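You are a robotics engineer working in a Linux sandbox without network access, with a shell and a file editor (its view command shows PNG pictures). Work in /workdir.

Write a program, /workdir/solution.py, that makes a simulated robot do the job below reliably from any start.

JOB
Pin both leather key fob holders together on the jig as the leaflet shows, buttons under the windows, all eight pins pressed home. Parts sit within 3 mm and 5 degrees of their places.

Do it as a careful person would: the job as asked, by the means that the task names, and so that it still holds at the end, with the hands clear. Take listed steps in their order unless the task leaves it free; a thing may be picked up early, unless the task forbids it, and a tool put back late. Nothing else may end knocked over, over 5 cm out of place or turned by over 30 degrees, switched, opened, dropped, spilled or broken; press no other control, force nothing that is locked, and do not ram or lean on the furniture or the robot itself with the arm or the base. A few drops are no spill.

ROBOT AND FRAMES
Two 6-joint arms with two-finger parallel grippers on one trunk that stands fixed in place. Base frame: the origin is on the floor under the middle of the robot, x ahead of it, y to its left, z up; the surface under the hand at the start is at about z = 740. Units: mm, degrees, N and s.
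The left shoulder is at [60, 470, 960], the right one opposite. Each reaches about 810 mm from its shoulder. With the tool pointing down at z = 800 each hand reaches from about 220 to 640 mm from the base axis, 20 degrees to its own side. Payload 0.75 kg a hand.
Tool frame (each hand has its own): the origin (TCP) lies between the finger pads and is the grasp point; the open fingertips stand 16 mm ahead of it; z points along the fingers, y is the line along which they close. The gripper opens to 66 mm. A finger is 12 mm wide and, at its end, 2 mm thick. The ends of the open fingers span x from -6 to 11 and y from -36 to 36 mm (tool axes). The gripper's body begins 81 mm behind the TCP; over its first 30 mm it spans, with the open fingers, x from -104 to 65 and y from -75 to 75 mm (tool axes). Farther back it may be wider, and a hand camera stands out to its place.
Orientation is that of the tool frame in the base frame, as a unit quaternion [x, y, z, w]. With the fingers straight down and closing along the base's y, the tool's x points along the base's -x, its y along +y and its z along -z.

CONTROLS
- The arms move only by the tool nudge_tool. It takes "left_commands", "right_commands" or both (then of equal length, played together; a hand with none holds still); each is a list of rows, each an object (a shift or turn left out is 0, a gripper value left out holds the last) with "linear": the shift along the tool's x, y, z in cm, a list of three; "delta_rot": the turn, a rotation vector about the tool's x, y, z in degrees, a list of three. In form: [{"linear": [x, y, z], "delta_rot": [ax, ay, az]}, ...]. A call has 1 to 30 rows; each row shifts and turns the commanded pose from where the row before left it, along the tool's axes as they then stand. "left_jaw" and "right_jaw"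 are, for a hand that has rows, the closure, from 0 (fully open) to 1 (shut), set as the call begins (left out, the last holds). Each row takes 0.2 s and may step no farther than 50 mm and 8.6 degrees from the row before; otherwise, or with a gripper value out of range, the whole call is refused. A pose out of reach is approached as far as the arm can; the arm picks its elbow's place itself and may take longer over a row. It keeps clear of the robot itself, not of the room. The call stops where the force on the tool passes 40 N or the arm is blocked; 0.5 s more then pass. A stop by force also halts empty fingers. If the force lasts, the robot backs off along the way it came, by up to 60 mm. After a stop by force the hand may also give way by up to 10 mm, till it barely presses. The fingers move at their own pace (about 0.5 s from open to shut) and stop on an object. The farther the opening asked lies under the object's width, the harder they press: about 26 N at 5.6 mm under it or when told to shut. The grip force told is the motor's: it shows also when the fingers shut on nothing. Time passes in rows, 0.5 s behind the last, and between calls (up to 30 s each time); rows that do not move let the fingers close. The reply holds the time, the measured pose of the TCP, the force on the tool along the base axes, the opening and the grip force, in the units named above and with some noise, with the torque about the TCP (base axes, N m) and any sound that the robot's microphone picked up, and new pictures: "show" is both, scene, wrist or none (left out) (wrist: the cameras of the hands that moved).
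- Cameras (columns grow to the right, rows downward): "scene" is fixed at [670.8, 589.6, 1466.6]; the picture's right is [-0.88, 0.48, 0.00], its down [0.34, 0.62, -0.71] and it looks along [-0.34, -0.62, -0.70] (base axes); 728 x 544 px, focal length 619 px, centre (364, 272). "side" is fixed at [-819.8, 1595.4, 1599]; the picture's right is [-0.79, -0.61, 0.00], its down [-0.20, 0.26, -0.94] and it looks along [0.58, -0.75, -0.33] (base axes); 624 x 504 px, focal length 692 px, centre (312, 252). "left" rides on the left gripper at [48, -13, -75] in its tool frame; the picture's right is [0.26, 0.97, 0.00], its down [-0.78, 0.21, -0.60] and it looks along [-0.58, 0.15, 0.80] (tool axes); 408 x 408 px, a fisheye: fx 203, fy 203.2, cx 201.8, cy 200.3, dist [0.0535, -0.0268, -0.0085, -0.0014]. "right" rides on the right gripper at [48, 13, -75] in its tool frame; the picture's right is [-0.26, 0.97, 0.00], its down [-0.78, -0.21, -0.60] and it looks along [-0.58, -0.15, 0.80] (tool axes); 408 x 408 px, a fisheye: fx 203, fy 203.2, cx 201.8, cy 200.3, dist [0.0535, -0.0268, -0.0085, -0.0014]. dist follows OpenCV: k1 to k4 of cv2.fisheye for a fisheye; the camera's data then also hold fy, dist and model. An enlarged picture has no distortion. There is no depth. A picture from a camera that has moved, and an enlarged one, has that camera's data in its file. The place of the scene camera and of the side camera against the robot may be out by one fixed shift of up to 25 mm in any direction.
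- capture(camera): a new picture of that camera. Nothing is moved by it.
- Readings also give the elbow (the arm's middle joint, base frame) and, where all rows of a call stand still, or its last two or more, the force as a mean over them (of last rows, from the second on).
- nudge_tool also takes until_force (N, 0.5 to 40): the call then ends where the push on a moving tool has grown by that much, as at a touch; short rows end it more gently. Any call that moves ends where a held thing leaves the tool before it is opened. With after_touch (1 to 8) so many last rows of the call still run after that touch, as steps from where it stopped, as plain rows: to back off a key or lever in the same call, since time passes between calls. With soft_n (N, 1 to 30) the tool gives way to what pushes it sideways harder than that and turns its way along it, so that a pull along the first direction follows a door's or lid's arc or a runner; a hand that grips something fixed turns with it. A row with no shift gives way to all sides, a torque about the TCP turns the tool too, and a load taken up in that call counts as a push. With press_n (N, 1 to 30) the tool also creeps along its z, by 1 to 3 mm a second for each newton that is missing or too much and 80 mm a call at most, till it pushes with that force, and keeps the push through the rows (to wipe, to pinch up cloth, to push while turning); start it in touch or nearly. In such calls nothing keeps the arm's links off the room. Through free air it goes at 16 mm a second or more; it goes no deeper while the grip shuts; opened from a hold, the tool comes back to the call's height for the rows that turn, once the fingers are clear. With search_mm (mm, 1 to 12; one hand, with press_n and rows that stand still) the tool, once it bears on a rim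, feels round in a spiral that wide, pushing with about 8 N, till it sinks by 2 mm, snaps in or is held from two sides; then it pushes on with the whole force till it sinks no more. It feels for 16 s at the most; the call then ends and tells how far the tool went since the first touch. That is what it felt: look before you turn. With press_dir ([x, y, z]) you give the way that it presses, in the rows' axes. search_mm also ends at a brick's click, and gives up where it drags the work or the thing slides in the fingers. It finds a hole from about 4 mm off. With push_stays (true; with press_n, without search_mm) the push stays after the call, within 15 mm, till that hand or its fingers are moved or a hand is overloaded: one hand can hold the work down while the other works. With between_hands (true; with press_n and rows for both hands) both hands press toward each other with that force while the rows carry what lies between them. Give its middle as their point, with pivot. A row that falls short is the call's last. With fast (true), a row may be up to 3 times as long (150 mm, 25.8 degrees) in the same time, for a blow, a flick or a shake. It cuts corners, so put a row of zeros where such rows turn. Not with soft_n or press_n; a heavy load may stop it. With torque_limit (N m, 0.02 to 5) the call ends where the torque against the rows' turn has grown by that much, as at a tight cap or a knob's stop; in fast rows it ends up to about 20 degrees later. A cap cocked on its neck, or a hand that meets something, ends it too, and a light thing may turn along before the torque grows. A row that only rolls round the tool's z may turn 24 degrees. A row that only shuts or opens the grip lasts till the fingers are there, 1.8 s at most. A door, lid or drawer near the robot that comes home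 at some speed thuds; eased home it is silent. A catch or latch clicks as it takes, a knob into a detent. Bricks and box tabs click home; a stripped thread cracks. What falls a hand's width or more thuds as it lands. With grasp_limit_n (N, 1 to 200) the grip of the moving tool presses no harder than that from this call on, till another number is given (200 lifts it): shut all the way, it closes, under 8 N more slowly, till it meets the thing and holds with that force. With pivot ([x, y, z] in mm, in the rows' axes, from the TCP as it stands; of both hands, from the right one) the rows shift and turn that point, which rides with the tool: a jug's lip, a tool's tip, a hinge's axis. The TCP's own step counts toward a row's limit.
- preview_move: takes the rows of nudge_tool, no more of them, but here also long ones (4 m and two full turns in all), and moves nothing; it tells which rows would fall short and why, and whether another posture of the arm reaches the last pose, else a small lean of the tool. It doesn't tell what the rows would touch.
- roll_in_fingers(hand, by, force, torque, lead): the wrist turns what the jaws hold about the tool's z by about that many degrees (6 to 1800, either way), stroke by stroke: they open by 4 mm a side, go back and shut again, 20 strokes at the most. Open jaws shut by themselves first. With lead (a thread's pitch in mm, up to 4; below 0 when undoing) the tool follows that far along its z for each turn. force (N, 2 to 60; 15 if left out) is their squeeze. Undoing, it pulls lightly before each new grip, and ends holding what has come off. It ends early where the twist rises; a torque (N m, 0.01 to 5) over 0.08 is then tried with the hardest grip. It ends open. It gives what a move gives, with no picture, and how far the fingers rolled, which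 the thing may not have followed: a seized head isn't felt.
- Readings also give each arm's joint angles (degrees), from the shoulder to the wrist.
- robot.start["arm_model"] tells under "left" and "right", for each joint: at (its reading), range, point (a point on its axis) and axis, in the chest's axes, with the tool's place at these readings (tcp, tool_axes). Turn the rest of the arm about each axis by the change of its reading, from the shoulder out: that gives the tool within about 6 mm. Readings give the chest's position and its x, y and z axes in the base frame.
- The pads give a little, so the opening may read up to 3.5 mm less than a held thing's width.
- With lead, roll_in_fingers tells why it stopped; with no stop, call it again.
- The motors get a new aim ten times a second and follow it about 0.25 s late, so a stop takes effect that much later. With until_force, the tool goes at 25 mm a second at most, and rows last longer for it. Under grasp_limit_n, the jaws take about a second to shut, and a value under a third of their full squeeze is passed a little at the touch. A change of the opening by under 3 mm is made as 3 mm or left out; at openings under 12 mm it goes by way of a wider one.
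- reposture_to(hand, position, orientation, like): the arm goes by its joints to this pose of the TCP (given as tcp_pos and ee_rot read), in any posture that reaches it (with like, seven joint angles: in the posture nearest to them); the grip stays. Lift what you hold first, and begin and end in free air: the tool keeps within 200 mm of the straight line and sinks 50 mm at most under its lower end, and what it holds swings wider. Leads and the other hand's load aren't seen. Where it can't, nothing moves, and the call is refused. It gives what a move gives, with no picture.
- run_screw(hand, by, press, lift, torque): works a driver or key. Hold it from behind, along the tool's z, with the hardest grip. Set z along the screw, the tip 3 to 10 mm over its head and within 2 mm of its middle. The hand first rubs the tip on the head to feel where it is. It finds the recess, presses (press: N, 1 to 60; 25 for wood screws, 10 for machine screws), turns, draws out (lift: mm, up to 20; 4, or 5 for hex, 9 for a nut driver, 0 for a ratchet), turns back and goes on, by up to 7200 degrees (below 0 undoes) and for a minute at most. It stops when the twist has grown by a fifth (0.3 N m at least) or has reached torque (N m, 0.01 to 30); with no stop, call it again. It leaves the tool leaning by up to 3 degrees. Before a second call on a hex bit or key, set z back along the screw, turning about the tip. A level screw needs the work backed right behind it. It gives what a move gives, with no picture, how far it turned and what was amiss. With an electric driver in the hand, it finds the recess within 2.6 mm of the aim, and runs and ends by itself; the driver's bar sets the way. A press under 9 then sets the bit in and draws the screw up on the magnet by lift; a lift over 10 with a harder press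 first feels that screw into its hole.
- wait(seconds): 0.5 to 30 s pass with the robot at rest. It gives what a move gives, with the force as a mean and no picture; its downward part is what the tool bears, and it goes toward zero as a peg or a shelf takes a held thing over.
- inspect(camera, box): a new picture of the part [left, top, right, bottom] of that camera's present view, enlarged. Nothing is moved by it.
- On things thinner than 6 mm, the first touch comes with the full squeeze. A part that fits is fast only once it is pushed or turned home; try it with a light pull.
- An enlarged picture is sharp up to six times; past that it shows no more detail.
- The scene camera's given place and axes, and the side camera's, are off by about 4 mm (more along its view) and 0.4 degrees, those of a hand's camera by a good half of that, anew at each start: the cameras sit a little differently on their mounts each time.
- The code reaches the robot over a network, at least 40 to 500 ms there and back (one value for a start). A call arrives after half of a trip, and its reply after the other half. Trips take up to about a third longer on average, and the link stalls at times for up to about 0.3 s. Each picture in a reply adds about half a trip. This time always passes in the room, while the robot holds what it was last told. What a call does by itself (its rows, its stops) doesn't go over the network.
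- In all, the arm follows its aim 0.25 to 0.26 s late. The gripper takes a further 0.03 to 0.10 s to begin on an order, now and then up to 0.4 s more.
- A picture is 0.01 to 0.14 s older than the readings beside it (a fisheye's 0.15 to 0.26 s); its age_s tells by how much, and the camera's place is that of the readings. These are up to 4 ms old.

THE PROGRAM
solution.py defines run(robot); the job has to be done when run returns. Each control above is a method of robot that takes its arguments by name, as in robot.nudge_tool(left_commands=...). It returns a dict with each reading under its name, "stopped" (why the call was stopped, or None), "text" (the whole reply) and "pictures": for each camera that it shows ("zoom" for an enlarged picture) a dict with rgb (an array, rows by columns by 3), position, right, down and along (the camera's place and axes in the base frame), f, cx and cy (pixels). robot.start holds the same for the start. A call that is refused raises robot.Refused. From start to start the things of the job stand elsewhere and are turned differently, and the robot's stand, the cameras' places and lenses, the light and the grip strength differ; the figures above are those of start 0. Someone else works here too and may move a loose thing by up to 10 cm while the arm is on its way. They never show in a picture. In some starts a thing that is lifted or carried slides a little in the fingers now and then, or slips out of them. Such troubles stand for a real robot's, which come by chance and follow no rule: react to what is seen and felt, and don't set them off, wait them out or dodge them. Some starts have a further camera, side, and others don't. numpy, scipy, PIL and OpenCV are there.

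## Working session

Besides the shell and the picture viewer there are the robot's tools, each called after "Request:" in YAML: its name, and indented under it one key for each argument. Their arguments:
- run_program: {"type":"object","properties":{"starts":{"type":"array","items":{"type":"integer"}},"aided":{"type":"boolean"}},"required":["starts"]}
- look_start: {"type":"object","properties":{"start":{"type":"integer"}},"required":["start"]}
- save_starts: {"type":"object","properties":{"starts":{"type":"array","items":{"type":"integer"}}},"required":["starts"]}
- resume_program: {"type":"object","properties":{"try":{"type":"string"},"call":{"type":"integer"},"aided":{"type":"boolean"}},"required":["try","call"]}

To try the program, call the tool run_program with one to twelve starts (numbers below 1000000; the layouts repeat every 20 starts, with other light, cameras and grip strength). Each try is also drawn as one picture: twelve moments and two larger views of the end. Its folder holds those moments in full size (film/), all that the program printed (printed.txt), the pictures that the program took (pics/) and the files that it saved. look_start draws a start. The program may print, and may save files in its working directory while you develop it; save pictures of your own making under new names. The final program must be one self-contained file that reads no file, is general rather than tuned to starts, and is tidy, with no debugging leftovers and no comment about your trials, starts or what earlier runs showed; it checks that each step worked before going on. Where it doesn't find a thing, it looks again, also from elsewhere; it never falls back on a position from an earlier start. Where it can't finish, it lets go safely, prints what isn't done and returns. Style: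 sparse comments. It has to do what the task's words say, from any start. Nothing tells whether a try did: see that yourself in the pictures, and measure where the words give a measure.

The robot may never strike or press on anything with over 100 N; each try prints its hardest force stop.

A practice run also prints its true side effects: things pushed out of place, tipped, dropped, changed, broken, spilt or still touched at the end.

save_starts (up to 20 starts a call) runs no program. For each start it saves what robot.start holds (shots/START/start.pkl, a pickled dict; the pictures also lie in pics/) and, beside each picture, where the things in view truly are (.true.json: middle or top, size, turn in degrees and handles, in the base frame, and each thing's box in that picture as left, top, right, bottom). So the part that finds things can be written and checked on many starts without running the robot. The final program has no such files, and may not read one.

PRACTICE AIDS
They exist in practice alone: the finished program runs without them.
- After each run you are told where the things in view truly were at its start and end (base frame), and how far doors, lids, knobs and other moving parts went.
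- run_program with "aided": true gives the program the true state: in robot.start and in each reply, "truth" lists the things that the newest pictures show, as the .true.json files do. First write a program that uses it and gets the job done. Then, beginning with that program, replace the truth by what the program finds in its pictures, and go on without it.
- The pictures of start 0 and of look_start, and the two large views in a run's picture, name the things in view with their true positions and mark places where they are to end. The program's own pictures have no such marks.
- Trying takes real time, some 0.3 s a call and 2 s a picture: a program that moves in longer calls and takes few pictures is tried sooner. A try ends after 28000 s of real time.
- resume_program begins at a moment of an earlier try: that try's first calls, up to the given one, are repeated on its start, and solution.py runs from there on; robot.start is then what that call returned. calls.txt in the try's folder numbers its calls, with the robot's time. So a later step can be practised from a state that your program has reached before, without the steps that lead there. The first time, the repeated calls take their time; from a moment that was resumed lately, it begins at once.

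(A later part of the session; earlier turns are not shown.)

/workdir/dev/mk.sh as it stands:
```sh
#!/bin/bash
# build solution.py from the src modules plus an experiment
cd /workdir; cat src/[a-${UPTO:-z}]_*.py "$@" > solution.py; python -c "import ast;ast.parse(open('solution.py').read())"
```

```bash
cd /workdir; dev/mk.sh dev/hooks.py; rm -rf /tmp/src_042; cp -r src /tmp/src_042; cat src/*.py > /tmp/s.py; python dev/lint.py /tmp/s.py | grep -v "unused local" | head
```

```text
unused param ys box
unused param zs box
unused param without terrain
unused param skip look
unused param last lambda
unused param last lambda
unused param left lambda
unused param left lambda
unused globals {'run'}
unused attrs ['__getitem__', '__init__', '__len__', '__str__']
```

Request:
run_program:
  starts: [5,17,31,33,27,42,44,46,49,50,54,56]
  aided: true

```text
start 5: the program ran to its end; ended at 1831 s after 1238 calls; force stops 0; side effects: none; picture: runs/042_start5/film.png
truly, at the start (base frame, mm): plain shell middle [505.0, 120.0, 763.0], turned 0.0 degrees; car remote middle [360.0, 133.0, 761.0], turned 102.0 degrees; ring welt middle [489.0, 208.0, 761.0], turned 0.0 degrees; window shell middle [505.0, 296.0, 765.0], turned 0.0 degrees; plain shell middle [505.0, -190.0, 763.0], turned 0.0 degrees; car remote middle [577.0, -25.0, 761.0], turned -66.0 degrees; ring welt middle [489.0, -278.0, 761.0], turned 0.0 degrees; window shell middle [505.0, -366.0, 765.0], turned 0.0 degrees; stitching pin middle [439.0, 310.0, 758.0], turned 68.0 degrees; stitching pin middle [303.0, 148.0, 758.0], turned 85.0 degrees; stitching pin middle [588.0, 322.0, 752.0], turned -6.0 degrees; stitching pin middle [291.0, 33.0, 746.0], turned 84.0 degrees; stitching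 pin middle [370.0, -109.0, 758.0], turned 42.0 degrees; stitching pin middle [429.0, -203.0, 758.0], turned -76.0 degrees; stitching pin middle [392.0, -331.0, 758.0], turned 20.0 degrees; stitching pin middle [302.0, -180.0, 752.0], turned -167.0 degrees
truly, at the end (base frame, mm): plain shell middle [462.0, 21.0, 783.0], turned 0.0 degrees; car remote middle [461.0, 22.0, 791.0], turned 0.0 degrees; ring welt middle [445.0, 21.0, 790.0], turned 0.0 degrees; window shell middle [461.0, 21.0, 798.0], turned 0.0 degrees; plain shell middle [461.0, -91.0, 783.0], turned 0.0 degrees; car remote middle [462.0, -90.0, 791.0], turned 0.0 degrees; ring welt middle [445.0, -91.0, 790.0], turned 0.0 degrees; window shell middle [461.0, -91.0, 798.0], turned 0.0 degrees; stitching pin middle [425.0, 43.0, 797.0], turned -162.0 degrees; stitching pin middle [498.0, 0.0, 797.0], turned 144.0 degrees; stitching pin middle [425.0, 0.0, 797.0], turned -174.0 degrees; stitching pin middle [425.0, -112.0, 797.0], turned -145.0 degrees; stitching pin middle [498.0, 43.0, 797.0], turned 84.0 degrees; stitching pin middle [498.0, -112.0, 797.0], turned 166.0 degrees; stitching pin middle [498.0, -69.0, 797.0], turned 168.0 degrees; stitching pin middle [425.0, -69.0, 797.0], turned 136.0 degrees
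Both holders are pinned, all eight pins home.

start 17: the program ran to its end; ended at 1623 s after 1111 calls; force stops 0; side effects: none; picture: runs/042_start17/film.png
truly, at the start (base frame, mm): plain shell middle [555.0, 120.0, 763.0], turned 0.0 degrees; car remote middle [626.0, 5.0, 761.0], turned 28.0 degrees; ring welt middle [539.0, 208.0, 761.0], turned 0.0 degrees; window shell middle [555.0, 296.0, 765.0], turned 0.0 degrees; plain shell middle [555.0, -190.0, 763.0], turned 0.0 degrees; car remote middle [392.0, -160.0, 761.0], turned -88.0 degrees; ring welt middle [539.0, -278.0, 761.0], turned 0.0 degrees; window shell middle [555.0, -366.0, 765.0], turned 0.0 degrees; stitching pin middle [343.0, 269.0, 746.0], turned -89.0 degrees; stitching pin middle [418.0, 341.0, 758.0], turned 69.0 degrees; stitching pin middle [373.0, 20.0, 758.0], turned -7.0 degrees; stitching pin middle [354.0, -38.0, 758.0], turned 88.0 degrees; stitching pin middle [407.0, 5.0, 758.0], turned 173.0 degrees; stitching pin middle [427.0, -348.0, 758.0], turned -108.0 degrees; stitching pin middle [440.0, -283.0, 758.0], turned -110.0 degrees; stitching pin middle [383.0, -400.0, 758.0], turned 5.0 degrees
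truly, at the end (base frame, mm): plain shell middle [511.0, 21.0, 783.0], turned 0.0 degrees; car remote middle [510.0, 21.0, 791.0], turned 0.0 degrees; ring welt middle [494.0, 21.0, 790.0], turned 0.0 degrees; window shell middle [510.0, 22.0, 798.0], turned 0.0 degrees; plain shell middle [511.0, -91.0, 783.0], turned -1.0 degrees; car remote middle [511.0, -91.0, 791.0], turned -1.0 degrees; ring welt middle [494.0, -91.0, 790.0], turned 0.0 degrees; window shell middle [511.0, -91.0, 798.0], turned 0.0 degrees; stitching pin middle [475.0, -112.0, 797.0], turned -144.0 degrees; stitching pin middle [474.0, 0.0, 797.0], turned 146.0 degrees; stitching pin middle [547.0, 43.0, 797.0], turned 128.0 degrees; stitching pin middle [547.0, -69.0, 797.0], turned 175.0 degrees; stitching pin middle [547.0, 0.0, 797.0], turned 25.0 degrees; stitching pin middle [548.0, -112.0, 797.0], turned -163.0 degrees; stitching pin middle [474.0, 43.0, 797.0], turned -143.0 degrees; stitching pin middle [474.0, -69.0, 797.0], turned -161.0 degrees
Trying again: the brass pin needs another grasp.
Trying again: the brass pin is no longer where it was.
Both holders are pinned, all eight pins home.

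start 31: the program ran to its end; ended at 1908 s after 1276 calls; force stops 0; side effects: none; picture: runs/042_start31/film.png
truly, at the start (base frame, mm): plain shell middle [505.0, 120.0, 763.0], turned 0.0 degrees; car remote middle [595.0, -29.0, 757.0], turned -75.0 degrees; ring welt middle [488.0, 208.0, 761.0], turned 0.0 degrees; window shell middle [505.0, 296.0, 765.0], turned 0.0 degrees; plain shell middle [505.0, -190.0, 763.0], turned 0.0 degrees; car remote middle [569.0, 44.0, 761.0], turned 21.0 degrees; ring welt middle [489.0, -278.0, 761.0], turned 0.0 degrees; window shell middle [505.0, -366.0, 765.0], turned 0.0 degrees; stitching pin middle [326.0, 348.0, 752.0], turned 74.0 degrees; stitching pin middle [588.0, 301.0, 752.0], turned -28.0 degrees; stitching pin middle [447.0, 348.0, 752.0], turned 98.0 degrees; stitching pin middle [390.0, 331.0, 758.0], turned 26.0 degrees; stitching pin middle [426.0, -212.0, 758.0], turned 12.0 degrees; stitching pin middle [619.0, -306.0, 746.0], turned -152.0 degrees; stitching pin middle [384.0, -299.0, 758.0], turned -13.0 degrees; stitching pin middle [323.0, -157.0, 758.0], turned 2.0 degrees
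truly, at the end (base frame, mm): plain shell middle [461.0, 21.0, 783.0], turned 0.0 degrees; car remote middle [460.0, 22.0, 791.0], turned 0.0 degrees; ring welt middle [444.0, 22.0, 790.0], turned 0.0 degrees; window shell middle [461.0, 22.0, 798.0], turned 0.0 degrees; plain shell middle [461.0, -90.0, 783.0], turned 0.0 degrees; car remote middle [462.0, -90.0, 791.0], turned -1.0 degrees; ring welt middle [444.0, -91.0, 790.0], turned 0.0 degrees; window shell middle [461.0, -91.0, 798.0], turned 0.0 degrees; stitching pin middle [425.0, 0.0, 797.0], turned 146.0 degrees; stitching pin middle [425.0, -112.0, 797.0], turned -144.0 degrees; stitching pin middle [498.0, 43.0, 797.0], turned -167.0 degrees; stitching pin middle [425.0, -69.0, 797.0], turned 145.0 degrees; stitching pin middle [498.0, -69.0, 797.0], turned -85.0 degrees; stitching pin middle [424.0, 43.0, 797.0], turned 37.0 degrees; stitching pin middle [498.0, -112.0, 797.0], turned -164.0 degrees; stitching pin middle [498.0, 0.0, 797.0], turned 174.0 degrees
Trying again: the black remote needs another grasp.
Trying again: the black remote needs another grasp.
Trying again: the black remote did not budge.
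Trying again: the black remote did not budge.
Trying again: the pin was held up 3 mm into its hole.
Trying again: the pin was held up 2 mm into its hole.
Trying again: the brass pin is no longer where it was.
Both holders are pinned, all eight pins home.

start 33: the program ran to its end; ended at 1953 s after 1190 calls; force stops 0; side effects: none; picture: runs/042_start33/film.png
truly, at the start (base frame, mm): plain shell middle [605.0, 120.0, 763.0], turned 0.0 degrees; car remote middle [464.0, 141.0, 761.0], turned -32.0 degrees; ring welt middle [589.0, 208.0, 761.0], turned 0.0 degrees; window shell middle [605.0, 296.0, 765.0], turned 0.0 degrees; plain shell middle [605.0, -190.0, 763.0], turned 0.0 degrees; car remote middle [450.0, -98.0, 761.0], turned 61.0 degrees; ring welt middle [589.0, -278.0, 761.0], turned 0.0 degrees; window shell middle [605.0, -366.0, 765.0], turned 0.0 degrees; stitching pin middle [732.0, 246.0, 746.0], turned 95.0 degrees; stitching pin middle [399.0, 55.0, 751.0], turned 59.0 degrees; stitching pin middle [417.0, 250.0, 758.0], turned -64.0 degrees; stitching pin middle [542.0, 288.0, 758.0], turned -7.0 degrees; stitching pin middle [645.0, -97.0, 758.0], turned -83.0 degrees; stitching pin middle [485.0, -279.0, 758.0], turned -18.0 degrees; stitching pin middle [450.0, -191.0, 758.0], turned 70.0 degrees; stitching pin middle [400.0, -112.0, 758.0], turned -74.0 degrees
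truly, at the end (base frame, mm): plain shell middle [561.0, 21.0, 783.0], turned 1.0 degrees; car remote middle [561.0, 21.0, 791.0], turned 0.0 degrees; ring welt middle [544.0, 21.0, 790.0], turned 0.0 degrees; window shell middle [561.0, 22.0, 798.0], turned 0.0 degrees; plain shell middle [561.0, -91.0, 783.0], turned 0.0 degrees; car remote middle [561.0, -90.0, 791.0], turned 0.0 degrees; ring welt middle [544.0, -91.0, 790.0], turned 0.0 degrees; window shell middle [561.0, -91.0, 798.0], turned 0.0 degrees; stitching pin middle [525.0, 43.0, 797.0], turned -124.0 degrees; stitching pin middle [598.0, -112.0, 797.0], turned 46.0 degrees; stitching pin middle [525.0, 0.0, 797.0], turned 177.0 degrees; stitching pin middle [598.0, 43.0, 797.0], turned 138.0 degrees; stitching pin middle [598.0, -69.0, 797.0], turned -103.0 degrees; stitching pin middle [525.0, -112.0, 797.0], turned -175.0 degrees; stitching pin middle [598.0, 0.0, 797.0], turned -173.0 degrees; stitching pin middle [525.0, -69.0, 797.0], turned -145.0 degrees
Trying again: the brass pin did not budge.
Trying again: the brass pin is no longer where it was.
Trying again: the brass pin has slid in the fingers.
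Both holders are pinned, all eight pins home.

start 27: the program ran to its end; ended at 1794 s after 1183 calls; force stops 0; side effects: none; picture: runs/042_start27/film.png
truly, at the start (base frame, mm): plain shell middle [555.0, 70.0, 763.0], turned 0.0 degrees; car remote middle [464.0, 81.0, 761.0], turned -31.0 degrees; ring welt middle [539.0, 158.0, 761.0], turned 0.0 degrees; window shell middle [555.0, 246.0, 765.0], turned 0.0 degrees; plain shell middle [555.0, -240.0, 763.0], turned 0.0 degrees; car remote middle [420.0, -235.0, 761.0], turned 0.0 degrees; ring welt middle [539.0, -328.0, 761.0], turned 0.0 degrees; window shell middle [555.0, -416.0, 765.0], turned 0.0 degrees; stitching pin middle [346.0, 158.0, 758.0], turned -158.0 degrees; stitching pin middle [487.0, 277.0, 758.0], turned 70.0 degrees; stitching pin middle [327.0, 11.0, 746.0], turned -8.0 degrees; stitching pin middle [316.0, 98.0, 746.0], turned 9.0 degrees; stitching pin middle [429.0, -336.0, 758.0], turned 49.0 degrees; stitching pin middle [585.0, -148.0, 758.0], turned 144.0 degrees; stitching pin middle [445.0, -385.0, 758.0], turned 105.0 degrees; stitching pin middle [351.0, -281.0, 758.0], turned 165.0 degrees
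truly, at the end (base frame, mm): plain shell middle [510.0, -29.0, 783.0], turned 0.0 degrees; car remote middle [510.0, -29.0, 791.0], turned 1.0 degrees; ring welt middle [493.0, -29.0, 790.0], turned 0.0 degrees; window shell middle [510.0, -29.0, 798.0], turned 0.0 degrees; plain shell middle [511.0, -141.0, 783.0], turned 0.0 degrees; car remote middle [510.0, -141.0, 791.0], turned 0.0 degrees; ring welt middle [494.0, -141.0, 790.0], turned 0.0 degrees; window shell middle [510.0, -141.0, 798.0], turned 0.0 degrees; stitching pin middle [474.0, -50.0, 797.0], turned 169.0 degrees; stitching pin middle [473.0, -7.0, 797.0], turned 146.0 degrees; stitching pin middle [547.0, -162.0, 797.0], turned 106.0 degrees; stitching pin middle [474.0, -119.0, 797.0], turned 156.0 degrees; stitching pin middle [474.0, -162.0, 797.0], turned 175.0 degrees; stitching pin middle [546.0, -7.0, 797.0], turned -174.0 degrees; stitching pin middle [547.0, -119.0, 797.0], turned 168.0 degrees; stitching pin middle [547.0, -50.0, 797.0], turned 175.0 degrees
Trying again: the tan plain shell does not sit right.
Trying again: the brown welt does not sit right.
Both holders are pinned, all eight pins home.

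start 42: the program ran to its end; ended at 1880 s after 1193 calls; force stops 0; side effects: none; picture: runs/042_start42/film.png
truly, at the start (base frame, mm): plain shell middle [555.0, 120.0, 763.0], turned 0.0 degrees; car remote middle [615.0, -90.0, 761.0], turned 153.0 degrees; ring welt middle [539.0, 208.0, 761.0], turned 0.0 degrees; window shell middle [555.0, 296.0, 765.0], turned 0.0 degrees; plain shell middle [555.0, -190.0, 763.0], turned 0.0 degrees; car remote middle [448.0, -187.0, 761.0], turned -21.0 degrees; ring welt middle [539.0, -278.0, 761.0], turned 0.0 degrees; window shell middle [555.0, -366.0, 765.0], turned 0.0 degrees; stitching pin middle [432.0, 302.0, 758.0], turned 31.0 degrees; stitching pin middle [380.0, 340.0, 758.0], turned 67.0 degrees; stitching pin middle [412.0, 149.0, 758.0], turned -41.0 degrees; stitching pin middle [628.0, 280.0, 758.0], turned 48.0 degrees; stitching pin middle [404.0, -130.0, 758.0], turned 31.0 degrees; stitching pin middle [441.0, -297.0, 758.0], turned 105.0 degrees; stitching pin middle [413.0, -25.0, 758.0], turned 98.0 degrees; stitching pin middle [376.0, -94.0, 758.0], turned -16.0 degrees
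truly, at the end (base frame, mm): plain shell middle [511.0, 21.0, 783.0], turned 0.0 degrees; car remote middle [511.0, 20.0, 791.0], turned 0.0 degrees; ring welt middle [494.0, 21.0, 790.0], turned 0.0 degrees; window shell middle [511.0, 21.0, 798.0], turned 0.0 degrees; plain shell middle [511.0, -91.0, 783.0], turned 0.0 degrees; car remote middle [511.0, -91.0, 791.0], turned -2.0 degrees; ring welt middle [494.0, -91.0, 790.0], turned 0.0 degrees; window shell middle [511.0, -91.0, 798.0], turned 0.0 degrees; stitching pin middle [475.0, -113.0, 797.0], turned -107.0 degrees; stitching pin middle [475.0, -1.0, 797.0], turned -176.0 degrees; stitching pin middle [475.0, -70.0, 797.0], turned -144.0 degrees; stitching pin middle [475.0, 42.0, 797.0], turned 164.0 degrees; stitching pin middle [548.0, -113.0, 797.0], turned 165.0 degrees; stitching pin middle [548.0, -70.0, 797.0], turned 177.0 degrees; stitching pin middle [548.0, -1.0, 797.0], turned -178.0 degrees; stitching pin middle [548.0, 42.0, 797.0], turned -142.0 degrees
Both holders are pinned, all eight pins home.

start 44: the program ran to its end; ended at 1726 s after 1119 calls; force stops 0; side effects: none; picture: runs/042_start44/film.png
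truly, at the start (base frame, mm): plain shell middle [505.0, 120.0, 763.0], turned 0.0 degrees; car remote middle [421.0, 118.0, 761.0], turned -105.0 degrees; ring welt middle [489.0, 208.0, 761.0], turned 0.0 degrees; window shell middle [505.0, 296.0, 765.0], turned 0.0 degrees; plain shell middle [505.0, -190.0, 763.0], turned 0.0 degrees; car remote middle [396.0, -197.0, 761.0], turned 78.0 degrees; ring welt middle [489.0, -278.0, 761.0], turned 0.0 degrees; window shell middle [505.0, -366.0, 765.0], turned 0.0 degrees; stitching pin middle [334.0, -116.0, 758.0], turned -129.0 degrees; stitching pin middle [399.0, 266.0, 758.0], turned 81.0 degrees; stitching pin middle [301.0, 59.0, 751.0], turned 131.0 degrees; stitching pin middle [603.0, 246.0, 760.0], turned 17.0 degrees; stitching pin middle [570.0, -318.0, 758.0], turned 86.0 degrees; stitching pin middle [370.0, -297.0, 758.0], turned -84.0 degrees; stitching pin middle [394.0, -254.0, 758.0], turned 108.0 degrees; stitching pin middle [320.0, -163.0, 758.0], turned -172.0 degrees
truly, at the end (base frame, mm): plain shell middle [461.0, 21.0, 783.0], turned 0.0 degrees; car remote middle [462.0, 21.0, 791.0], turned -1.0 degrees; ring welt middle [444.0, 21.0, 790.0], turned 0.0 degrees; window shell middle [461.0, 21.0, 798.0], turned 0.0 degrees; plain shell middle [461.0, -91.0, 783.0], turned 0.0 degrees; car remote middle [461.0, -90.0, 791.0], turned 0.0 degrees; ring welt middle [444.0, -91.0, 790.0], turned 0.0 degrees; window shell middle [461.0, -91.0, 798.0], turned 0.0 degrees; stitching pin middle [498.0, -69.0, 797.0], turned -163.0 degrees; stitching pin middle [498.0, 43.0, 797.0], turned 165.0 degrees; stitching pin middle [425.0, -112.0, 797.0], turned 155.0 degrees; stitching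 pin middle [425.0, -69.0, 797.0], turned -45.0 degrees; stitching pin middle [425.0, 43.0, 797.0], turned -106.0 degrees; stitching pin middle [425.0, 0.0, 797.0], turned 146.0 degrees; stitching pin middle [498.0, 0.0, 797.0], turned 175.0 degrees; stitching pin middle [498.0, -112.0, 797.0], turned 165.0 degrees
Trying again: the pin missed its hole.
Both holders are pinned, all eight pins home.

start 46: the program ran to its end; ended at 1970 s after 1113 calls; force stops 1, the hardest at 40 N; side effects: none; picture: runs/042_start46/film.png
truly, at the start (base frame, mm): plain shell middle [505.0, 120.0, 763.0], turned 0.0 degrees; car remote middle [353.0, 81.0, 761.0], turned 109.0 degrees; ring welt middle [489.0, 208.0, 761.0], turned 0.0 degrees; window shell middle [505.0, 296.0, 765.0], turned 0.0 degrees; plain shell middle [505.0, -190.0, 763.0], turned 0.0 degrees; car remote middle [584.0, 15.0, 761.0], turned 51.0 degrees; ring welt middle [489.0, -278.0, 761.0], turned 0.0 degrees; window shell middle [505.0, -366.0, 765.0], turned 0.0 degrees; stitching pin middle [431.0, 304.0, 758.0], turned 169.0 degrees; stitching pin middle [315.0, 21.0, 758.0], turned 55.0 degrees; stitching pin middle [383.0, 305.0, 758.0], turned -117.0 degrees; stitching pin middle [313.0, 157.0, 758.0], turned -158.0 degrees; stitching pin middle [384.0, -279.0, 758.0], turned 98.0 degrees; stitching pin middle [435.0, -171.0, 758.0], turned 115.0 degrees; stitching pin middle [359.0, -67.0, 758.0], turned -32.0 degrees; stitching pin middle [593.0, -381.0, 746.0], turned -93.0 degrees
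truly, at the end (base frame, mm): plain shell middle [462.0, 21.0, 783.0], turned 0.0 degrees; car remote middle [461.0, 21.0, 791.0], turned 0.0 degrees; ring welt middle [445.0, 21.0, 790.0], turned 0.0 degrees; window shell middle [461.0, 21.0, 798.0], turned 0.0 degrees; plain shell middle [461.0, -91.0, 783.0], turned 0.0 degrees; car remote middle [462.0, -92.0, 791.0], turned 0.0 degrees; ring welt middle [444.0, -91.0, 790.0], turned 0.0 degrees; window shell middle [461.0, -91.0, 798.0], turned 0.0 degrees; stitching pin middle [425.0, 42.0, 797.0], turned 68.0 degrees; stitching pin middle [425.0, -70.0, 797.0], turned 170.0 degrees; stitching pin middle [498.0, -113.0, 797.0], turned 166.0 degrees; stitching pin middle [425.0, -1.0, 797.0], turned 176.0 degrees; stitching pin middle [498.0, -1.0, 797.0], turned 175.0 degrees; stitching pin middle [498.0, -70.0, 797.0], turned 171.0 degrees; stitching pin middle [498.0, 42.0, 797.0], turned 119.0 degrees; stitching pin middle [425.0, -113.0, 797.0], turned -83.0 degrees
Trying again: the brass pin is no longer where it was.
Trying again: the brass pin needs another grasp.
Trying again: the right hand met something.
Both holders are pinned, all eight pins home.

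start 49: the program ran to its end; ended at 1757 s after 1008 calls; force stops 0; side effects: none; picture: runs/042_start49/film.png
truly, at the start (base frame, mm): plain shell middle [505.0, 70.0, 763.0], turned 0.0 degrees; car remote middle [352.0, 61.0, 761.0], turned -126.0 degrees; ring welt middle [489.0, 158.0, 761.0], turned 0.0 degrees; window shell middle [505.0, 246.0, 765.0], turned 0.0 degrees; plain shell middle [505.0, -240.0, 763.0], turned 0.0 degrees; car remote middle [352.0, -255.0, 761.0], turned 42.0 degrees; ring welt middle [489.0, -328.0, 761.0], turned 0.0 degrees; window shell middle [505.0, -416.0, 765.0], turned 0.0 degrees; stitching pin middle [396.0, 137.0, 758.0], turned 38.0 degrees; stitching pin middle [329.0, 257.0, 758.0], turned 55.0 degrees; stitching pin middle [312.0, 138.0, 758.0], turned 85.0 degrees; stitching pin middle [585.0, 298.0, 752.0], turned 88.0 degrees; stitching pin middle [569.0, -270.0, 758.0], turned 75.0 degrees; stitching pin middle [428.0, -240.0, 758.0], turned 36.0 degrees; stitching pin middle [375.0, -333.0, 758.0], turned -98.0 degrees; stitching pin middle [590.0, -443.0, 758.0], turned 24.0 degrees
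truly, at the end (base frame, mm): plain shell middle [462.0, -29.0, 783.0], turned 0.0 degrees; car remote middle [462.0, -29.0, 791.0], turned 0.0 degrees; ring welt middle [445.0, -29.0, 790.0], turned 0.0 degrees; window shell middle [461.0, -29.0, 798.0], turned 0.0 degrees; plain shell middle [462.0, -140.0, 783.0], turned 0.0 degrees; car remote middle [462.0, -141.0, 791.0], turned 0.0 degrees; ring welt middle [445.0, -141.0, 790.0], turned 0.0 degrees; window shell middle [461.0, -141.0, 798.0], turned 0.0 degrees; stitching pin middle [425.0, -50.0, 797.0], turned -175.0 degrees; stitching pin middle [425.0, -162.0, 797.0], turned -174.0 degrees; stitching pin middle [425.0, -7.0, 797.0], turned 167.0 degrees; stitching pin middle [498.0, -50.0, 797.0], turned 150.0 degrees; stitching pin middle [498.0, -7.0, 797.0], turned -175.0 degrees; stitching pin middle [425.0, -119.0, 797.0], turned 167.0 degrees; stitching pin middle [498.0, -162.0, 797.0], turned -165.0 degrees; stitching pin middle [498.0, -119.0, 797.0], turned -165.0 degrees
Trying again: the brass pin needs another grasp.
Both holders are pinned, all eight pins home.

start 50: the program ran to its end; ended at 1714 s after 1149 calls; force stops 0; side effects: none; picture: runs/042_start50/film.png
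truly, at the start (base frame, mm): plain shell middle [505.0, 120.0, 763.0], turned 0.0 degrees; car remote middle [352.0, 92.0, 761.0], turned 175.0 degrees; ring welt middle [489.0, 208.0, 761.0], turned 0.0 degrees; window shell middle [505.0, 296.0, 765.0], turned 0.0 degrees; plain shell middle [505.0, -190.0, 763.0], turned 0.0 degrees; car remote middle [344.0, -48.0, 761.0], turned -89.0 degrees; ring welt middle [489.0, -278.0, 761.0], turned 0.0 degrees; window shell middle [505.0, -366.0, 765.0], turned 0.0 degrees; stitching pin middle [532.0, 355.0, 746.0], turned -4.0 degrees; stitching pin middle [592.0, 257.0, 751.0], turned -16.0 degrees; stitching pin middle [317.0, 152.0, 758.0], turned 5.0 degrees; stitching pin middle [358.0, 153.0, 758.0], turned 45.0 degrees; stitching pin middle [573.0, -148.0, 758.0], turned -108.0 degrees; stitching pin middle [439.0, -232.0, 758.0], turned -93.0 degrees; stitching pin middle [594.0, -228.0, 746.0], turned -11.0 degrees; stitching pin middle [324.0, -140.0, 758.0], turned 8.0 degrees
truly, at the end (base frame, mm): plain shell middle [461.0, 21.0, 783.0], turned 0.0 degrees; car remote middle [461.0, 21.0, 791.0], turned 0.0 degrees; ring welt middle [444.0, 21.0, 790.0], turned 0.0 degrees; window shell middle [461.0, 21.0, 798.0], turned 0.0 degrees; plain shell middle [461.0, -91.0, 783.0], turned 0.0 degrees; car remote middle [461.0, -91.0, 791.0], turned 0.0 degrees; ring welt middle [445.0, -91.0, 790.0], turned 0.0 degrees; window shell middle [461.0, -91.0, 798.0], turned 0.0 degrees; stitching pin middle [425.0, 0.0, 797.0], turned 145.0 degrees; stitching pin middle [425.0, 43.0, 797.0], turned -174.0 degrees; stitching pin middle [498.0, 0.0, 797.0], turned 146.0 degrees; stitching pin middle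 [498.0, -112.0, 797.0], turned 165.0 degrees; stitching pin middle [425.0, -69.0, 797.0], turned 166.0 degrees; stitching pin middle [498.0, -69.0, 797.0], turned 169.0 degrees; stitching pin middle [425.0, -112.0, 797.0], turned -30.0 degrees; stitching pin middle [498.0, 43.0, 797.0], turned -145.0 degrees
Trying again: the brass pin needs another grasp.
Both holders are pinned, all eight pins home.

start 54: the program ran to its end; ended at 2003 s after 1235 calls; force stops 0; side effects: none; picture: runs/042_start54/film.png
truly, at the start (base frame, mm): plain shell middle [555.0, 70.0, 763.0], turned 0.0 degrees; car remote middle [440.0, 71.0, 761.0], turned -46.0 degrees; ring welt middle [538.0, 158.0, 761.0], turned 0.0 degrees; window shell middle [555.0, 246.0, 765.0], turned 0.0 degrees; plain shell middle [555.0, -240.0, 763.0], turned 0.0 degrees; car remote middle [420.0, -235.0, 761.0], turned 0.0 degrees; ring welt middle [539.0, -328.0, 761.0], turned 0.0 degrees; window shell middle [555.0, -416.0, 765.0], turned 0.0 degrees; stitching pin middle [598.0, 341.0, 746.0], turned 109.0 degrees; stitching pin middle [354.0, -29.0, 756.0], turned -163.0 degrees; stitching pin middle [373.0, 236.0, 758.0], turned -30.0 degrees; stitching pin middle [621.0, 136.0, 758.0], turned -48.0 degrees; stitching pin middle [425.0, -183.0, 758.0], turned -45.0 degrees; stitching pin middle [621.0, -170.0, 758.0], turned -98.0 degrees; stitching pin middle [412.0, -60.0, 758.0], turned -92.0 degrees; stitching pin middle [360.0, -411.0, 758.0], turned -43.0 degrees
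truly, at the end (base frame, mm): plain shell middle [511.0, -29.0, 783.0], turned 0.0 degrees; car remote middle [511.0, -29.0, 791.0], turned 0.0 degrees; ring welt middle [494.0, -29.0, 790.0], turned 0.0 degrees; window shell middle [511.0, -29.0, 798.0], turned 0.0 degrees; plain shell middle [511.0, -141.0, 783.0], turned 0.0 degrees; car remote middle [512.0, -140.0, 791.0], turned 0.0 degrees; ring welt middle [495.0, -141.0, 790.0], turned 0.0 degrees; window shell middle [511.0, -141.0, 798.0], turned 0.0 degrees; stitching pin middle [548.0, -162.0, 797.0], turned -106.0 degrees; stitching pin middle [475.0, -7.0, 797.0], turned -143.0 degrees; stitching pin middle [475.0, -50.0, 797.0], turned -144.0 degrees; stitching pin middle [475.0, -162.0, 797.0], turned 153.0 degrees; stitching pin middle [548.0, -50.0, 797.0], turned 175.0 degrees; stitching pin middle [548.0, -119.0, 797.0], turned 167.0 degrees; stitching pin middle [548.0, -7.0, 797.0], turned -174.0 degrees; stitching pin middle [475.0, -119.0, 797.0], turned -144.0 degrees
Both holders are pinned, all eight pins home.

start 56: the program ran to its end; ended at 2085 s after 1194 calls; force stops 0; side effects: none; picture: runs/042_start56/film.png
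truly, at the start (base frame, mm): plain shell middle [555.0, 120.0, 763.0], turned 0.0 degrees; car remote middle [420.0, 115.0, 761.0], turned 0.0 degrees; ring welt middle [538.0, 208.0, 761.0], turned 0.0 degrees; window shell middle [555.0, 296.0, 765.0], turned 0.0 degrees; plain shell middle [555.0, -190.0, 763.0], turned 0.0 degrees; car remote middle [618.0, -77.0, 761.0], turned 67.0 degrees; ring welt middle [539.0, -278.0, 761.0], turned 0.0 degrees; window shell middle [555.0, -366.0, 765.0], turned 0.0 degrees; stitching pin middle [427.0, 282.0, 758.0], turned 96.0 degrees; stitching pin middle [477.0, 157.0, 758.0], turned 157.0 degrees; stitching pin middle [434.0, 206.0, 758.0], turned -96.0 degrees; stitching pin middle [352.0, 76.0, 755.0], turned -171.0 degrees; stitching pin middle [627.0, -274.0, 758.0], turned -120.0 degrees; stitching pin middle [488.0, -178.0, 758.0], turned -91.0 degrees; stitching pin middle [625.0, -202.0, 758.0], turned -18.0 degrees; stitching pin middle [489.0, -416.0, 758.0], turned -164.0 degrees
truly, at the end (base frame, mm): plain shell middle [511.0, 21.0, 783.0], turned 0.0 degrees; car remote middle [511.0, 21.0, 791.0], turned 0.0 degrees; ring welt middle [495.0, 21.0, 790.0], turned 0.0 degrees; window shell middle [511.0, 21.0, 798.0], turned 0.0 degrees; plain shell middle [511.0, -91.0, 783.0], turned 0.0 degrees; car remote middle [511.0, -92.0, 791.0], turned 0.0 degrees; ring welt middle [494.0, -91.0, 790.0], turned 0.0 degrees; window shell middle [511.0, -91.0, 798.0], turned 0.0 degrees; stitching pin middle [475.0, -112.0, 797.0], turned -115.0 degrees; stitching pin middle [548.0, -112.0, 797.0], turned 166.0 degrees; stitching pin middle [475.0, 0.0, 797.0], turned 145.0 degrees; stitching pin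 middle [475.0, -69.0, 797.0], turned -118.0 degrees; stitching pin middle [475.0, 43.0, 797.0], turned 146.0 degrees; stitching pin middle [548.0, 43.0, 797.0], turned 125.0 degrees; stitching pin middle [548.0, -69.0, 797.0], turned -156.0 degrees; stitching pin middle [548.0, 0.0, 797.0], turned 175.0 degrees
Trying again: the brass pin needs another grasp.
Trying again: the brass pin needs another grasp.
Both holders are pinned, all eight pins home.
```

```bash
cd /workdir; diff -r src /tmp/src_042 && echo same; for s in 5 17 31 33 27 42 44 46 49 50 54 56; do f=runs/042_start$s/dbg.txt; echo "== $s picks $(grep -c PICK $f) stops $(grep -c 'STOP' $f) drags $(grep -c 'DRAG ' $f) regfail $(grep -c REGFAIL $f) holdfail $(grep -c HOLDFAIL $f) trackfail $(grep -c TRACKFAIL $f) snaps $(grep -c 'heard: snap' $f) $(grep END $f)"; grep '!!' $f | grep -v "heard: snap" | cut -c1-200; done
```

```text
same
== 5 picks 20 stops 4 drags 0 regfail 0 holdfail 0 trackfail 0 snaps 8 [1238] END cpu 71.95 t 1830.7
== 17 picks 22 stops 4 drags 0 regfail 0 holdfail 0 trackfail 0 snaps 8 [1111] END cpu 82.29 t 1622.8
== 31 picks 21 stops 2 drags 5 regfail 0 holdfail 0 trackfail 0 snaps 8 [1276] END cpu 78.1 t 1908.1
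== 33 picks 22 stops 5 drags 1 regfail 0 holdfail 0 trackfail 0 snaps 8 [1190] END cpu 80.24 t 1952.5
== 27 picks 20 stops 2 drags 0 regfail 0 holdfail 0 trackfail 0 snaps 8 [1183] END cpu 64.85 t 1794.1
== 42 picks 20 stops 4 drags 0 regfail 0 holdfail 1 trackfail 0 snaps 8 [1193] END cpu 91.13 t 1880.0
== 44 picks 20 stops 4 drags 1 regfail 0 holdfail 0 trackfail 0 snaps 8 [1119] END cpu 64.54 t 1725.6
== 46 picks 21 stops 3 drags 4 regfail 0 holdfail 0 trackfail 0 snaps 8 [1113] END cpu 72.86 t 1970.2
[865]   !! stopped in row 4 (right hand): the force on the tool passed its limit at 40 N (the readings are from after the stop); the commanded pose is now the measured one ['stopped in row 4 (right ha
== 49 picks 18 stops 1 drags 1 regfail 1 holdfail 0 trackfail 0 snaps 8 [1008] END cpu 55.96 t 1757.2
== 50 picks 22 stops 5 drags 1 regfail 0 holdfail 0 trackfail 0 snaps 8 [1149] END cpu 63.63 t 1713.5
== 54 picks 23 stops 7 drags 0 regfail 0 holdfail 0 trackfail 0 snaps 8 [1235] END cpu 90.27 t 2003.1
== 56 picks 24 stops 6 drags 0 regfail 0 holdfail 0 trackfail 0 snaps 8 [1194] END cpu 89.75 t 2085.2
```

```bash
cd /workdir; n=$(grep -n "met something" runs/042_start46/dbg.txt | head -1 | cut -d: -f1); sed -n "$((n-22)),$((n+25))p" runs/042_start46/dbg.txt | cut -c1-200
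```

```text
[843]       trim 2.5 [-1.21  0.03 -0.12]
[844]       trim 2.5 [0.04 0.34 0.13]
[845]       truth stitching pin [ 596. -381.  746.] yaw -3.0 tilt 90
[845]       trim 2.5 [ 0.18 -0.47  0.59]
[846]       truth stitching pin [ 592. -381.  746.] yaw 177.0 tilt 90
[846]       trim 2.5 [-0.39 -0.65  0.32]
[847]       trim 2.5 [ 3.24 -2.24  2.35]
[849]     jaws 40 39.9 0.0
[851]     reg right [ 0.1   0.02  0.14 -0.02 -0.05  0.  ] 0.99/125 
[852]     spy [-6.4   0.3  -0.14  0.17 -0.02  1.07] ['0.74/123', '0.73/121', '0.74/123', '0.75/126'] o107_spy.jpg
[852] DRAGGED ['brass pin at [ 121.9 -331.7  745.5] head -92 pitch -0.5'] right head -15 tilt 10 camz 0.2 yz -0.0
[852] DRAG ['brass pin at [ 121.9 -331.7  745.5] head -92 pitch -0.5']
[855]     reg right [ 0.01 -0.05 -0.08 -0.03 -0.03  0.01] 0.99/122 
[856]     spy [ 0.21  0.12  0.01 -0.07  0.01 -0.51] ['0.66/119'] o108_spy.jpg
[857]     jaws 0 0.0 18.0
[861]     sink () [ 9.75 -2.52 18.86] -> [0.74 0.43 0.23] 4 calls [10.06  4.7   1.33  0.23]
[862]       trim 2.5 [1.59 0.67 2.61]
[863]       trim 2.5 [1.63 0.59 2.68]
[864]       trim 2.5 [-3.16  1.5   1.96]
[865]       truth stitching pin [ 595. -383.  746.] yaw -4.0 tilt 90
[865]   !! stopped in row 4 (right hand): the force on the tool passed its limit at 40 N (the readings are from after the stop); the commanded pose is now the measured one ['stopped in row 4 (right ha
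[865] DRAGGED ['brass pin at [ 122.1 -331.6  745.5] head -93 pitch -0.4'] right head -13 tilt 10 camz 0.2 yz -0.0
[865] TROUBLE Trying again: the right hand met something.
[867] DRAG ['brass pin at [ 122.1 -331.6  745.5] head -93 pitch -0.4']
[871]     reg right [-0.4  -0.15 -0.26  0.01  0.08 -0.05] 0.84/103 
[872]     spy [ 4.56 -2.81 -0.01 -0.34  0.02 -0.52] ['0.68/99'] o109_spy.jpg
[873]     jaws 0 0.0 18.1
[877]     sink () [ 1.51  3.66 20.55] -> [0.14 0.36 0.74] 4 calls [10.41  4.9   1.84  0.74]
[878]       trim 2.5 [1.73 0.15 1.34]
[879]       trim 2.5 [0.83 0.33 1.1 ]
[880]       truth stitching pin [ 598. -383.  746.] yaw -3.0 tilt 90
[880]       trim 2.5 [0.12 0.39 1.28]
[881]       truth stitching pin [ 602. -383.  746.] yaw -3.0 tilt 90
[881]       trim 2.5 [1.44 0.39 1.49]
[882]       truth stitching pin [ 604. -383.  746.] yaw -3.0 tilt 90
[882]       trim 2.5 [0.68 0.27 1.02]
[884]     jaws 40 39.9 0.1
[886]     reg right [ 0.14 -0.19  0.29 -0.02 -0.03  0.  ] 0.93/94 
[887]     spy [ 6.85  0.12 -0.07 -0.14  0.01  0.52] ['0.84/123', '0.84/122', '0.83/120', '0.84/121'] o110_spy.jpg
[887] DRAGGED ['brass pin at [ 133.5 -334.3  745.4] head -93 pitch 0.1'] right head -0 tilt 20 camz -0.3 yz -0.0
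[887] PICK right brass pin at [ 133.5 -334.3  745.4] head -93 pitch 0.1 head 87 tilt 15 camz -0.3 yz -0.0 w 7.7 open 18.5 cost 21.36 last False
[890]     reg right [-0.19  0.08 -0.31 -0.01  0.03  0.03] 1.00/82 
[891]     spy [-0.22  0.61 -0.19 -0.61  0.03  0.59] ['0.74/125'] o111_spy.jpg
[894]     sink () [ 1.16  1.88 16.03] -> [ 0.42 -0.57  0.49] 3 calls [6.74 2.6  0.49]
[896]     reg right [-0.12 -0.1  -0.05 -0.02  0.02  0.03] 0.99/73 
[897]     spy [-0.16 -0.04 -0.07 -0.42  0.02 -0.06] ['0.76/132'] o112_spy.jpg
[897]    steered [ 0.95 22.44] [ 1.2  -0.13 -0.24]
[901]     sink (0,) [ 0.68 -0.64 22.14] -> [ 0.34 -0.    0.44] 4 calls [11.82  5.85  1.76  0.44]
```

```bash
cd /workdir; f=runs/042_start31/dbg.txt; a=$(grep -n "PICK.*black remote" $f | head -1 | cut -d: -f1); b=$(grep -n "RESULT black remote" $f | head -1 | cut -d: -f1); sed -n "${a},${b}p" $f | grep -v "  push\|   reg \|  trim\|sink\|jaws" | cut -c1-220; grep "confirm.*remote" $f | cut -c1-200
```

```text
[196] PICK right black remote at [121.6  13.2 762.2] rot [-17.3  24.2 -68.1] head 34 tilt 30 camz -0.5 yz 0.2 w 58.0 open 66.0 cost 16.75 last True
[200]     spy [ 4.34 -9.53 -5.43 -0.99  1.06 -3.16] ['0.37/102', '0.82/231'] o032_spy.jpg
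[200] TROUBLE Trying again: the black remote needs another grasp.
[202] DRAG ['black remote at [126.    3.6 756.8] rot [-18.3  25.2 -71.3]']
[206]     spy [-0.61  1.01 -0.32 -0.32  0.86 -0.23] ['0.97/120'] o033_spy.jpg
[213]       truth stitching pin [588. 301. 752.] yaw -49.0 tilt 109
[214]       truth car remote [607. -30. 749.] yaw -87.0 tilt 0
[221]     spy [  8.9   -0.37   1.1    6.25 -13.9  -14.9 ] ['0.57/154', '0.58/156', '0.57/153', '0.19/44', '0.22/50', '0.21/48', '0.21/49', '0.21/41', '0.07/7', '0.09/8', '0.09/8', '0.10/8', '0.66/180'] o034_spy.jpg
[221] DRAGGED ['black remote at [134.3   4.3 757.5] rot [ -1.6  20.5 -85.3]'] right head 45 tilt 39 camz 0.6 yz -0.0
[221] PICK right black remote at [134.3   4.3 757.5] rot [ -1.6  20.5 -85.3] head 22 tilt 33 camz 0.5 yz -0.2 w 58.0 open 66.0 cost 14.11 last True
[227]     spy [  2.47   0.03  -8.95 -11.38 -13.96  -0.63] ['0.47/172', '0.83/288'] o035_spy.jpg
[227] TROUBLE Trying again: the black remote needs another grasp.
[229] DRAG ['black remote at [136.8   4.4 748.6] rot [ -0.    0.8 -86.8]']
[233]     spy [ 1.38 -1.38  0.04 -0.28 -0.47  0.37] ['0.82/229'] o036_spy.jpg
[247]     spy [-0.59 -0.16 -0.04 -0.19  0.05 -0.61] ['0.80/146', '0.80/145', '0.80/146', '0.82/149', '0.19/39', '0.12/23', '0.12/24', '0.12/25', '0.18/38', '0.17/36', '0.14/32', '0.15/34'] o037_spy.jpg
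[247] DRAGGED ['black remote at [137.6   2.8 748.6] rot [ -0.1   0.1 -87. ]'] right head 60 tilt 49 camz -0.8 yz 0.0
[247] TROUBLE Trying again: the black remote did not budge.
[249] DRAG ['black remote at [137.6   2.8 748.6] rot [ -0.1   0.1 -87. ]']
[255]     spy [ 0.46 -0.16 -0.   -0.45 -0.56  1.2 ] ['0.77/187'] o039_spy.jpg
[270]     spy [-0.66 -0.02  0.08 -0.33 -0.13 -0.41] ['0.80/115', '0.79/113', '0.78/111', '0.77/109', '0.20/28', '0.19/27', '0.12/18', '0.10/15', '0.09/14', '0.11/17', '0.10/16', '0.07/12'] o040_spy.jpg
[270] DRAGGED ['black remote at [137.4   2.7 748.7] rot [ -0.2  -1.1 -86.2]'] left head -62 tilt 50 camz -0.8 yz -0.0
[270] TROUBLE Trying again: the black remote did not budge.
[272] DRAG ['black remote at [137.4   2.7 748.7] rot [ -0.2  -1.1 -86.2]']
[279]     spy [-0.47 -0.13  0.04  0.73  0.05 -0.68] ['0.68/219'] o041_spy.jpg
[286]       truth car remote [606. -32. 749.] yaw -87.0 tilt 0
[287]       truth car remote [612. -43. 749.] yaw -87.0 tilt 0
[288]       truth car remote [617. -52. 749.] yaw -87.0 tilt 0
[293]     spy [  9.42 -21.47  -0.37   0.13   0.22   0.14] ['0.19/52', '0.19/52', '0.19/52', '0.19/53', '0.94/253', '0.93/250', '0.93/250', '0.93/250', '0.92/248', '0.93/249', '0.92/248', '0.16/38'] o042_spy.jpg
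[293] DRAGGED ['black remote at [146.4 -18.9 748.3] rot [  0.3  -0.2 -86.8]'] right head 60 tilt 40 camz 0.6 yz -0.0
[293] DRAG ['black remote at [146.4 -18.9 748.3] rot [  0.3  -0.2 -86.8]']
[297]     spy [ 0.11 -0.76  0.07  0.13  0.41 -0.01] ['0.93/278'] o043_spy.jpg
[302]       truth car remote [619. -50. 749.] yaw -87.0 tilt 0
[304]       truth car remote [614. -58. 749.] yaw -87.0 tilt 0
[305]       truth car remote [615. -68. 749.] yaw -87.0 tilt 0
[306]       truth car remote [615. -77. 749.] yaw -87.0 tilt 0
[307]       truth car remote [615. -79. 749.] yaw -87.0 tilt 0
[311]     spy [ -1.9  -25.56  -0.21   0.     0.06   0.  ] ['0.18/55', '0.19/56', '0.18/55', '0.18/53', '0.27/80', '0.93/263', '0.92/262', '0.93/264', '0.92/262', '0.93/265', '0.93/264', '0.18/45'] o044_spy.jpg
[311] DRAGGED ['black remote at [144.8 -45.2 748.2] rot [  0.1   0.3 -86.8]'] right head 62 tilt 38 camz 0.6 yz -0.0
[311] PICK right black remote at [144.8 -45.2 748.2] rot [  0.1   0.3 -86.8] head 3 tilt 30 camz 0.5 yz -0.0 w 58.0 open 66.0 cost 10.85 last True
[316]     spy [0.19 0.81 0.41 0.31 0.2  0.09] ['0.95/344'] o045_spy.jpg
[322]     spy [ 0.03  0.01  0.3  -0.04  0.1   0.02] ['0.90/337'] o046_spy.jpg
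[322]    steered [ 0.36 11.75] [-0.29 -0.43  0.55]
[332]     home_in [0.42 0.9  2.57] -> [-0.4   0.24 -0.19] 5 calls None
[334]       truth car remote [613. -81. 771.] yaw -87.0 tilt 1
[334] LAY black remote head 90 tilt 30 camz 0.5 yz 0.0
[335]       truth car remote [494.   5. 834.] yaw 61.0 tilt 37
[336]       truth car remote [462.  22. 812.] yaw -1.0 tilt 1
[339]     hold [ 0.13 -0.05 -0.61 -0.59 -0.08 -0.03] 0.94/359 gap 56.8 o047_hold.jpg
[339]     sharp [-0.11  0.52  0.19 -0.02 -0.06  0.05] 0.57/244
[342]       truth car remote [460.  21. 799.] yaw -1.0 tilt 1
[345]     hold [-0.    0.    0.04 -0.07 -0.01  0.01] 0.90/344 gap 56.8 o048_hold.jpg
[345]     sharp [-0.15  0.31  0.11 -0.03 -0.07  0.08] 0.49/222
[345]    steered [1.11 8.25] [-0.17 -0.56 -0.6 ]
[346]       truth car remote [460.  21. 796.] yaw 0 tilt 0
[347]       truth car remote [460.  20. 793.] yaw 0 tilt 0
[348]       truth car remote [461.  21. 790.] yaw 0 tilt 0
[348]   PUSHED -0.63
[353]     sharp [ 0.11  0.13  0.21  0.03 -0.04 -0.  ] 0.61/103
[353] RESULT black remote [ 0.2   0.33 -0.4   0.12  0.09 -0.38] 0.92/326 o049_result.jpg
[12]  confirm True black remote at [121.6  13.2 762.2] rot [-17.3  24.2 -68.1] 0.63/74 o004_conf.jpg
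[13]  confirm True blue remote at [ 99.5  78.1 760.6] rot [ 0.7 -0.1 21.5] 0.99/176 o005_conf.jpg
```

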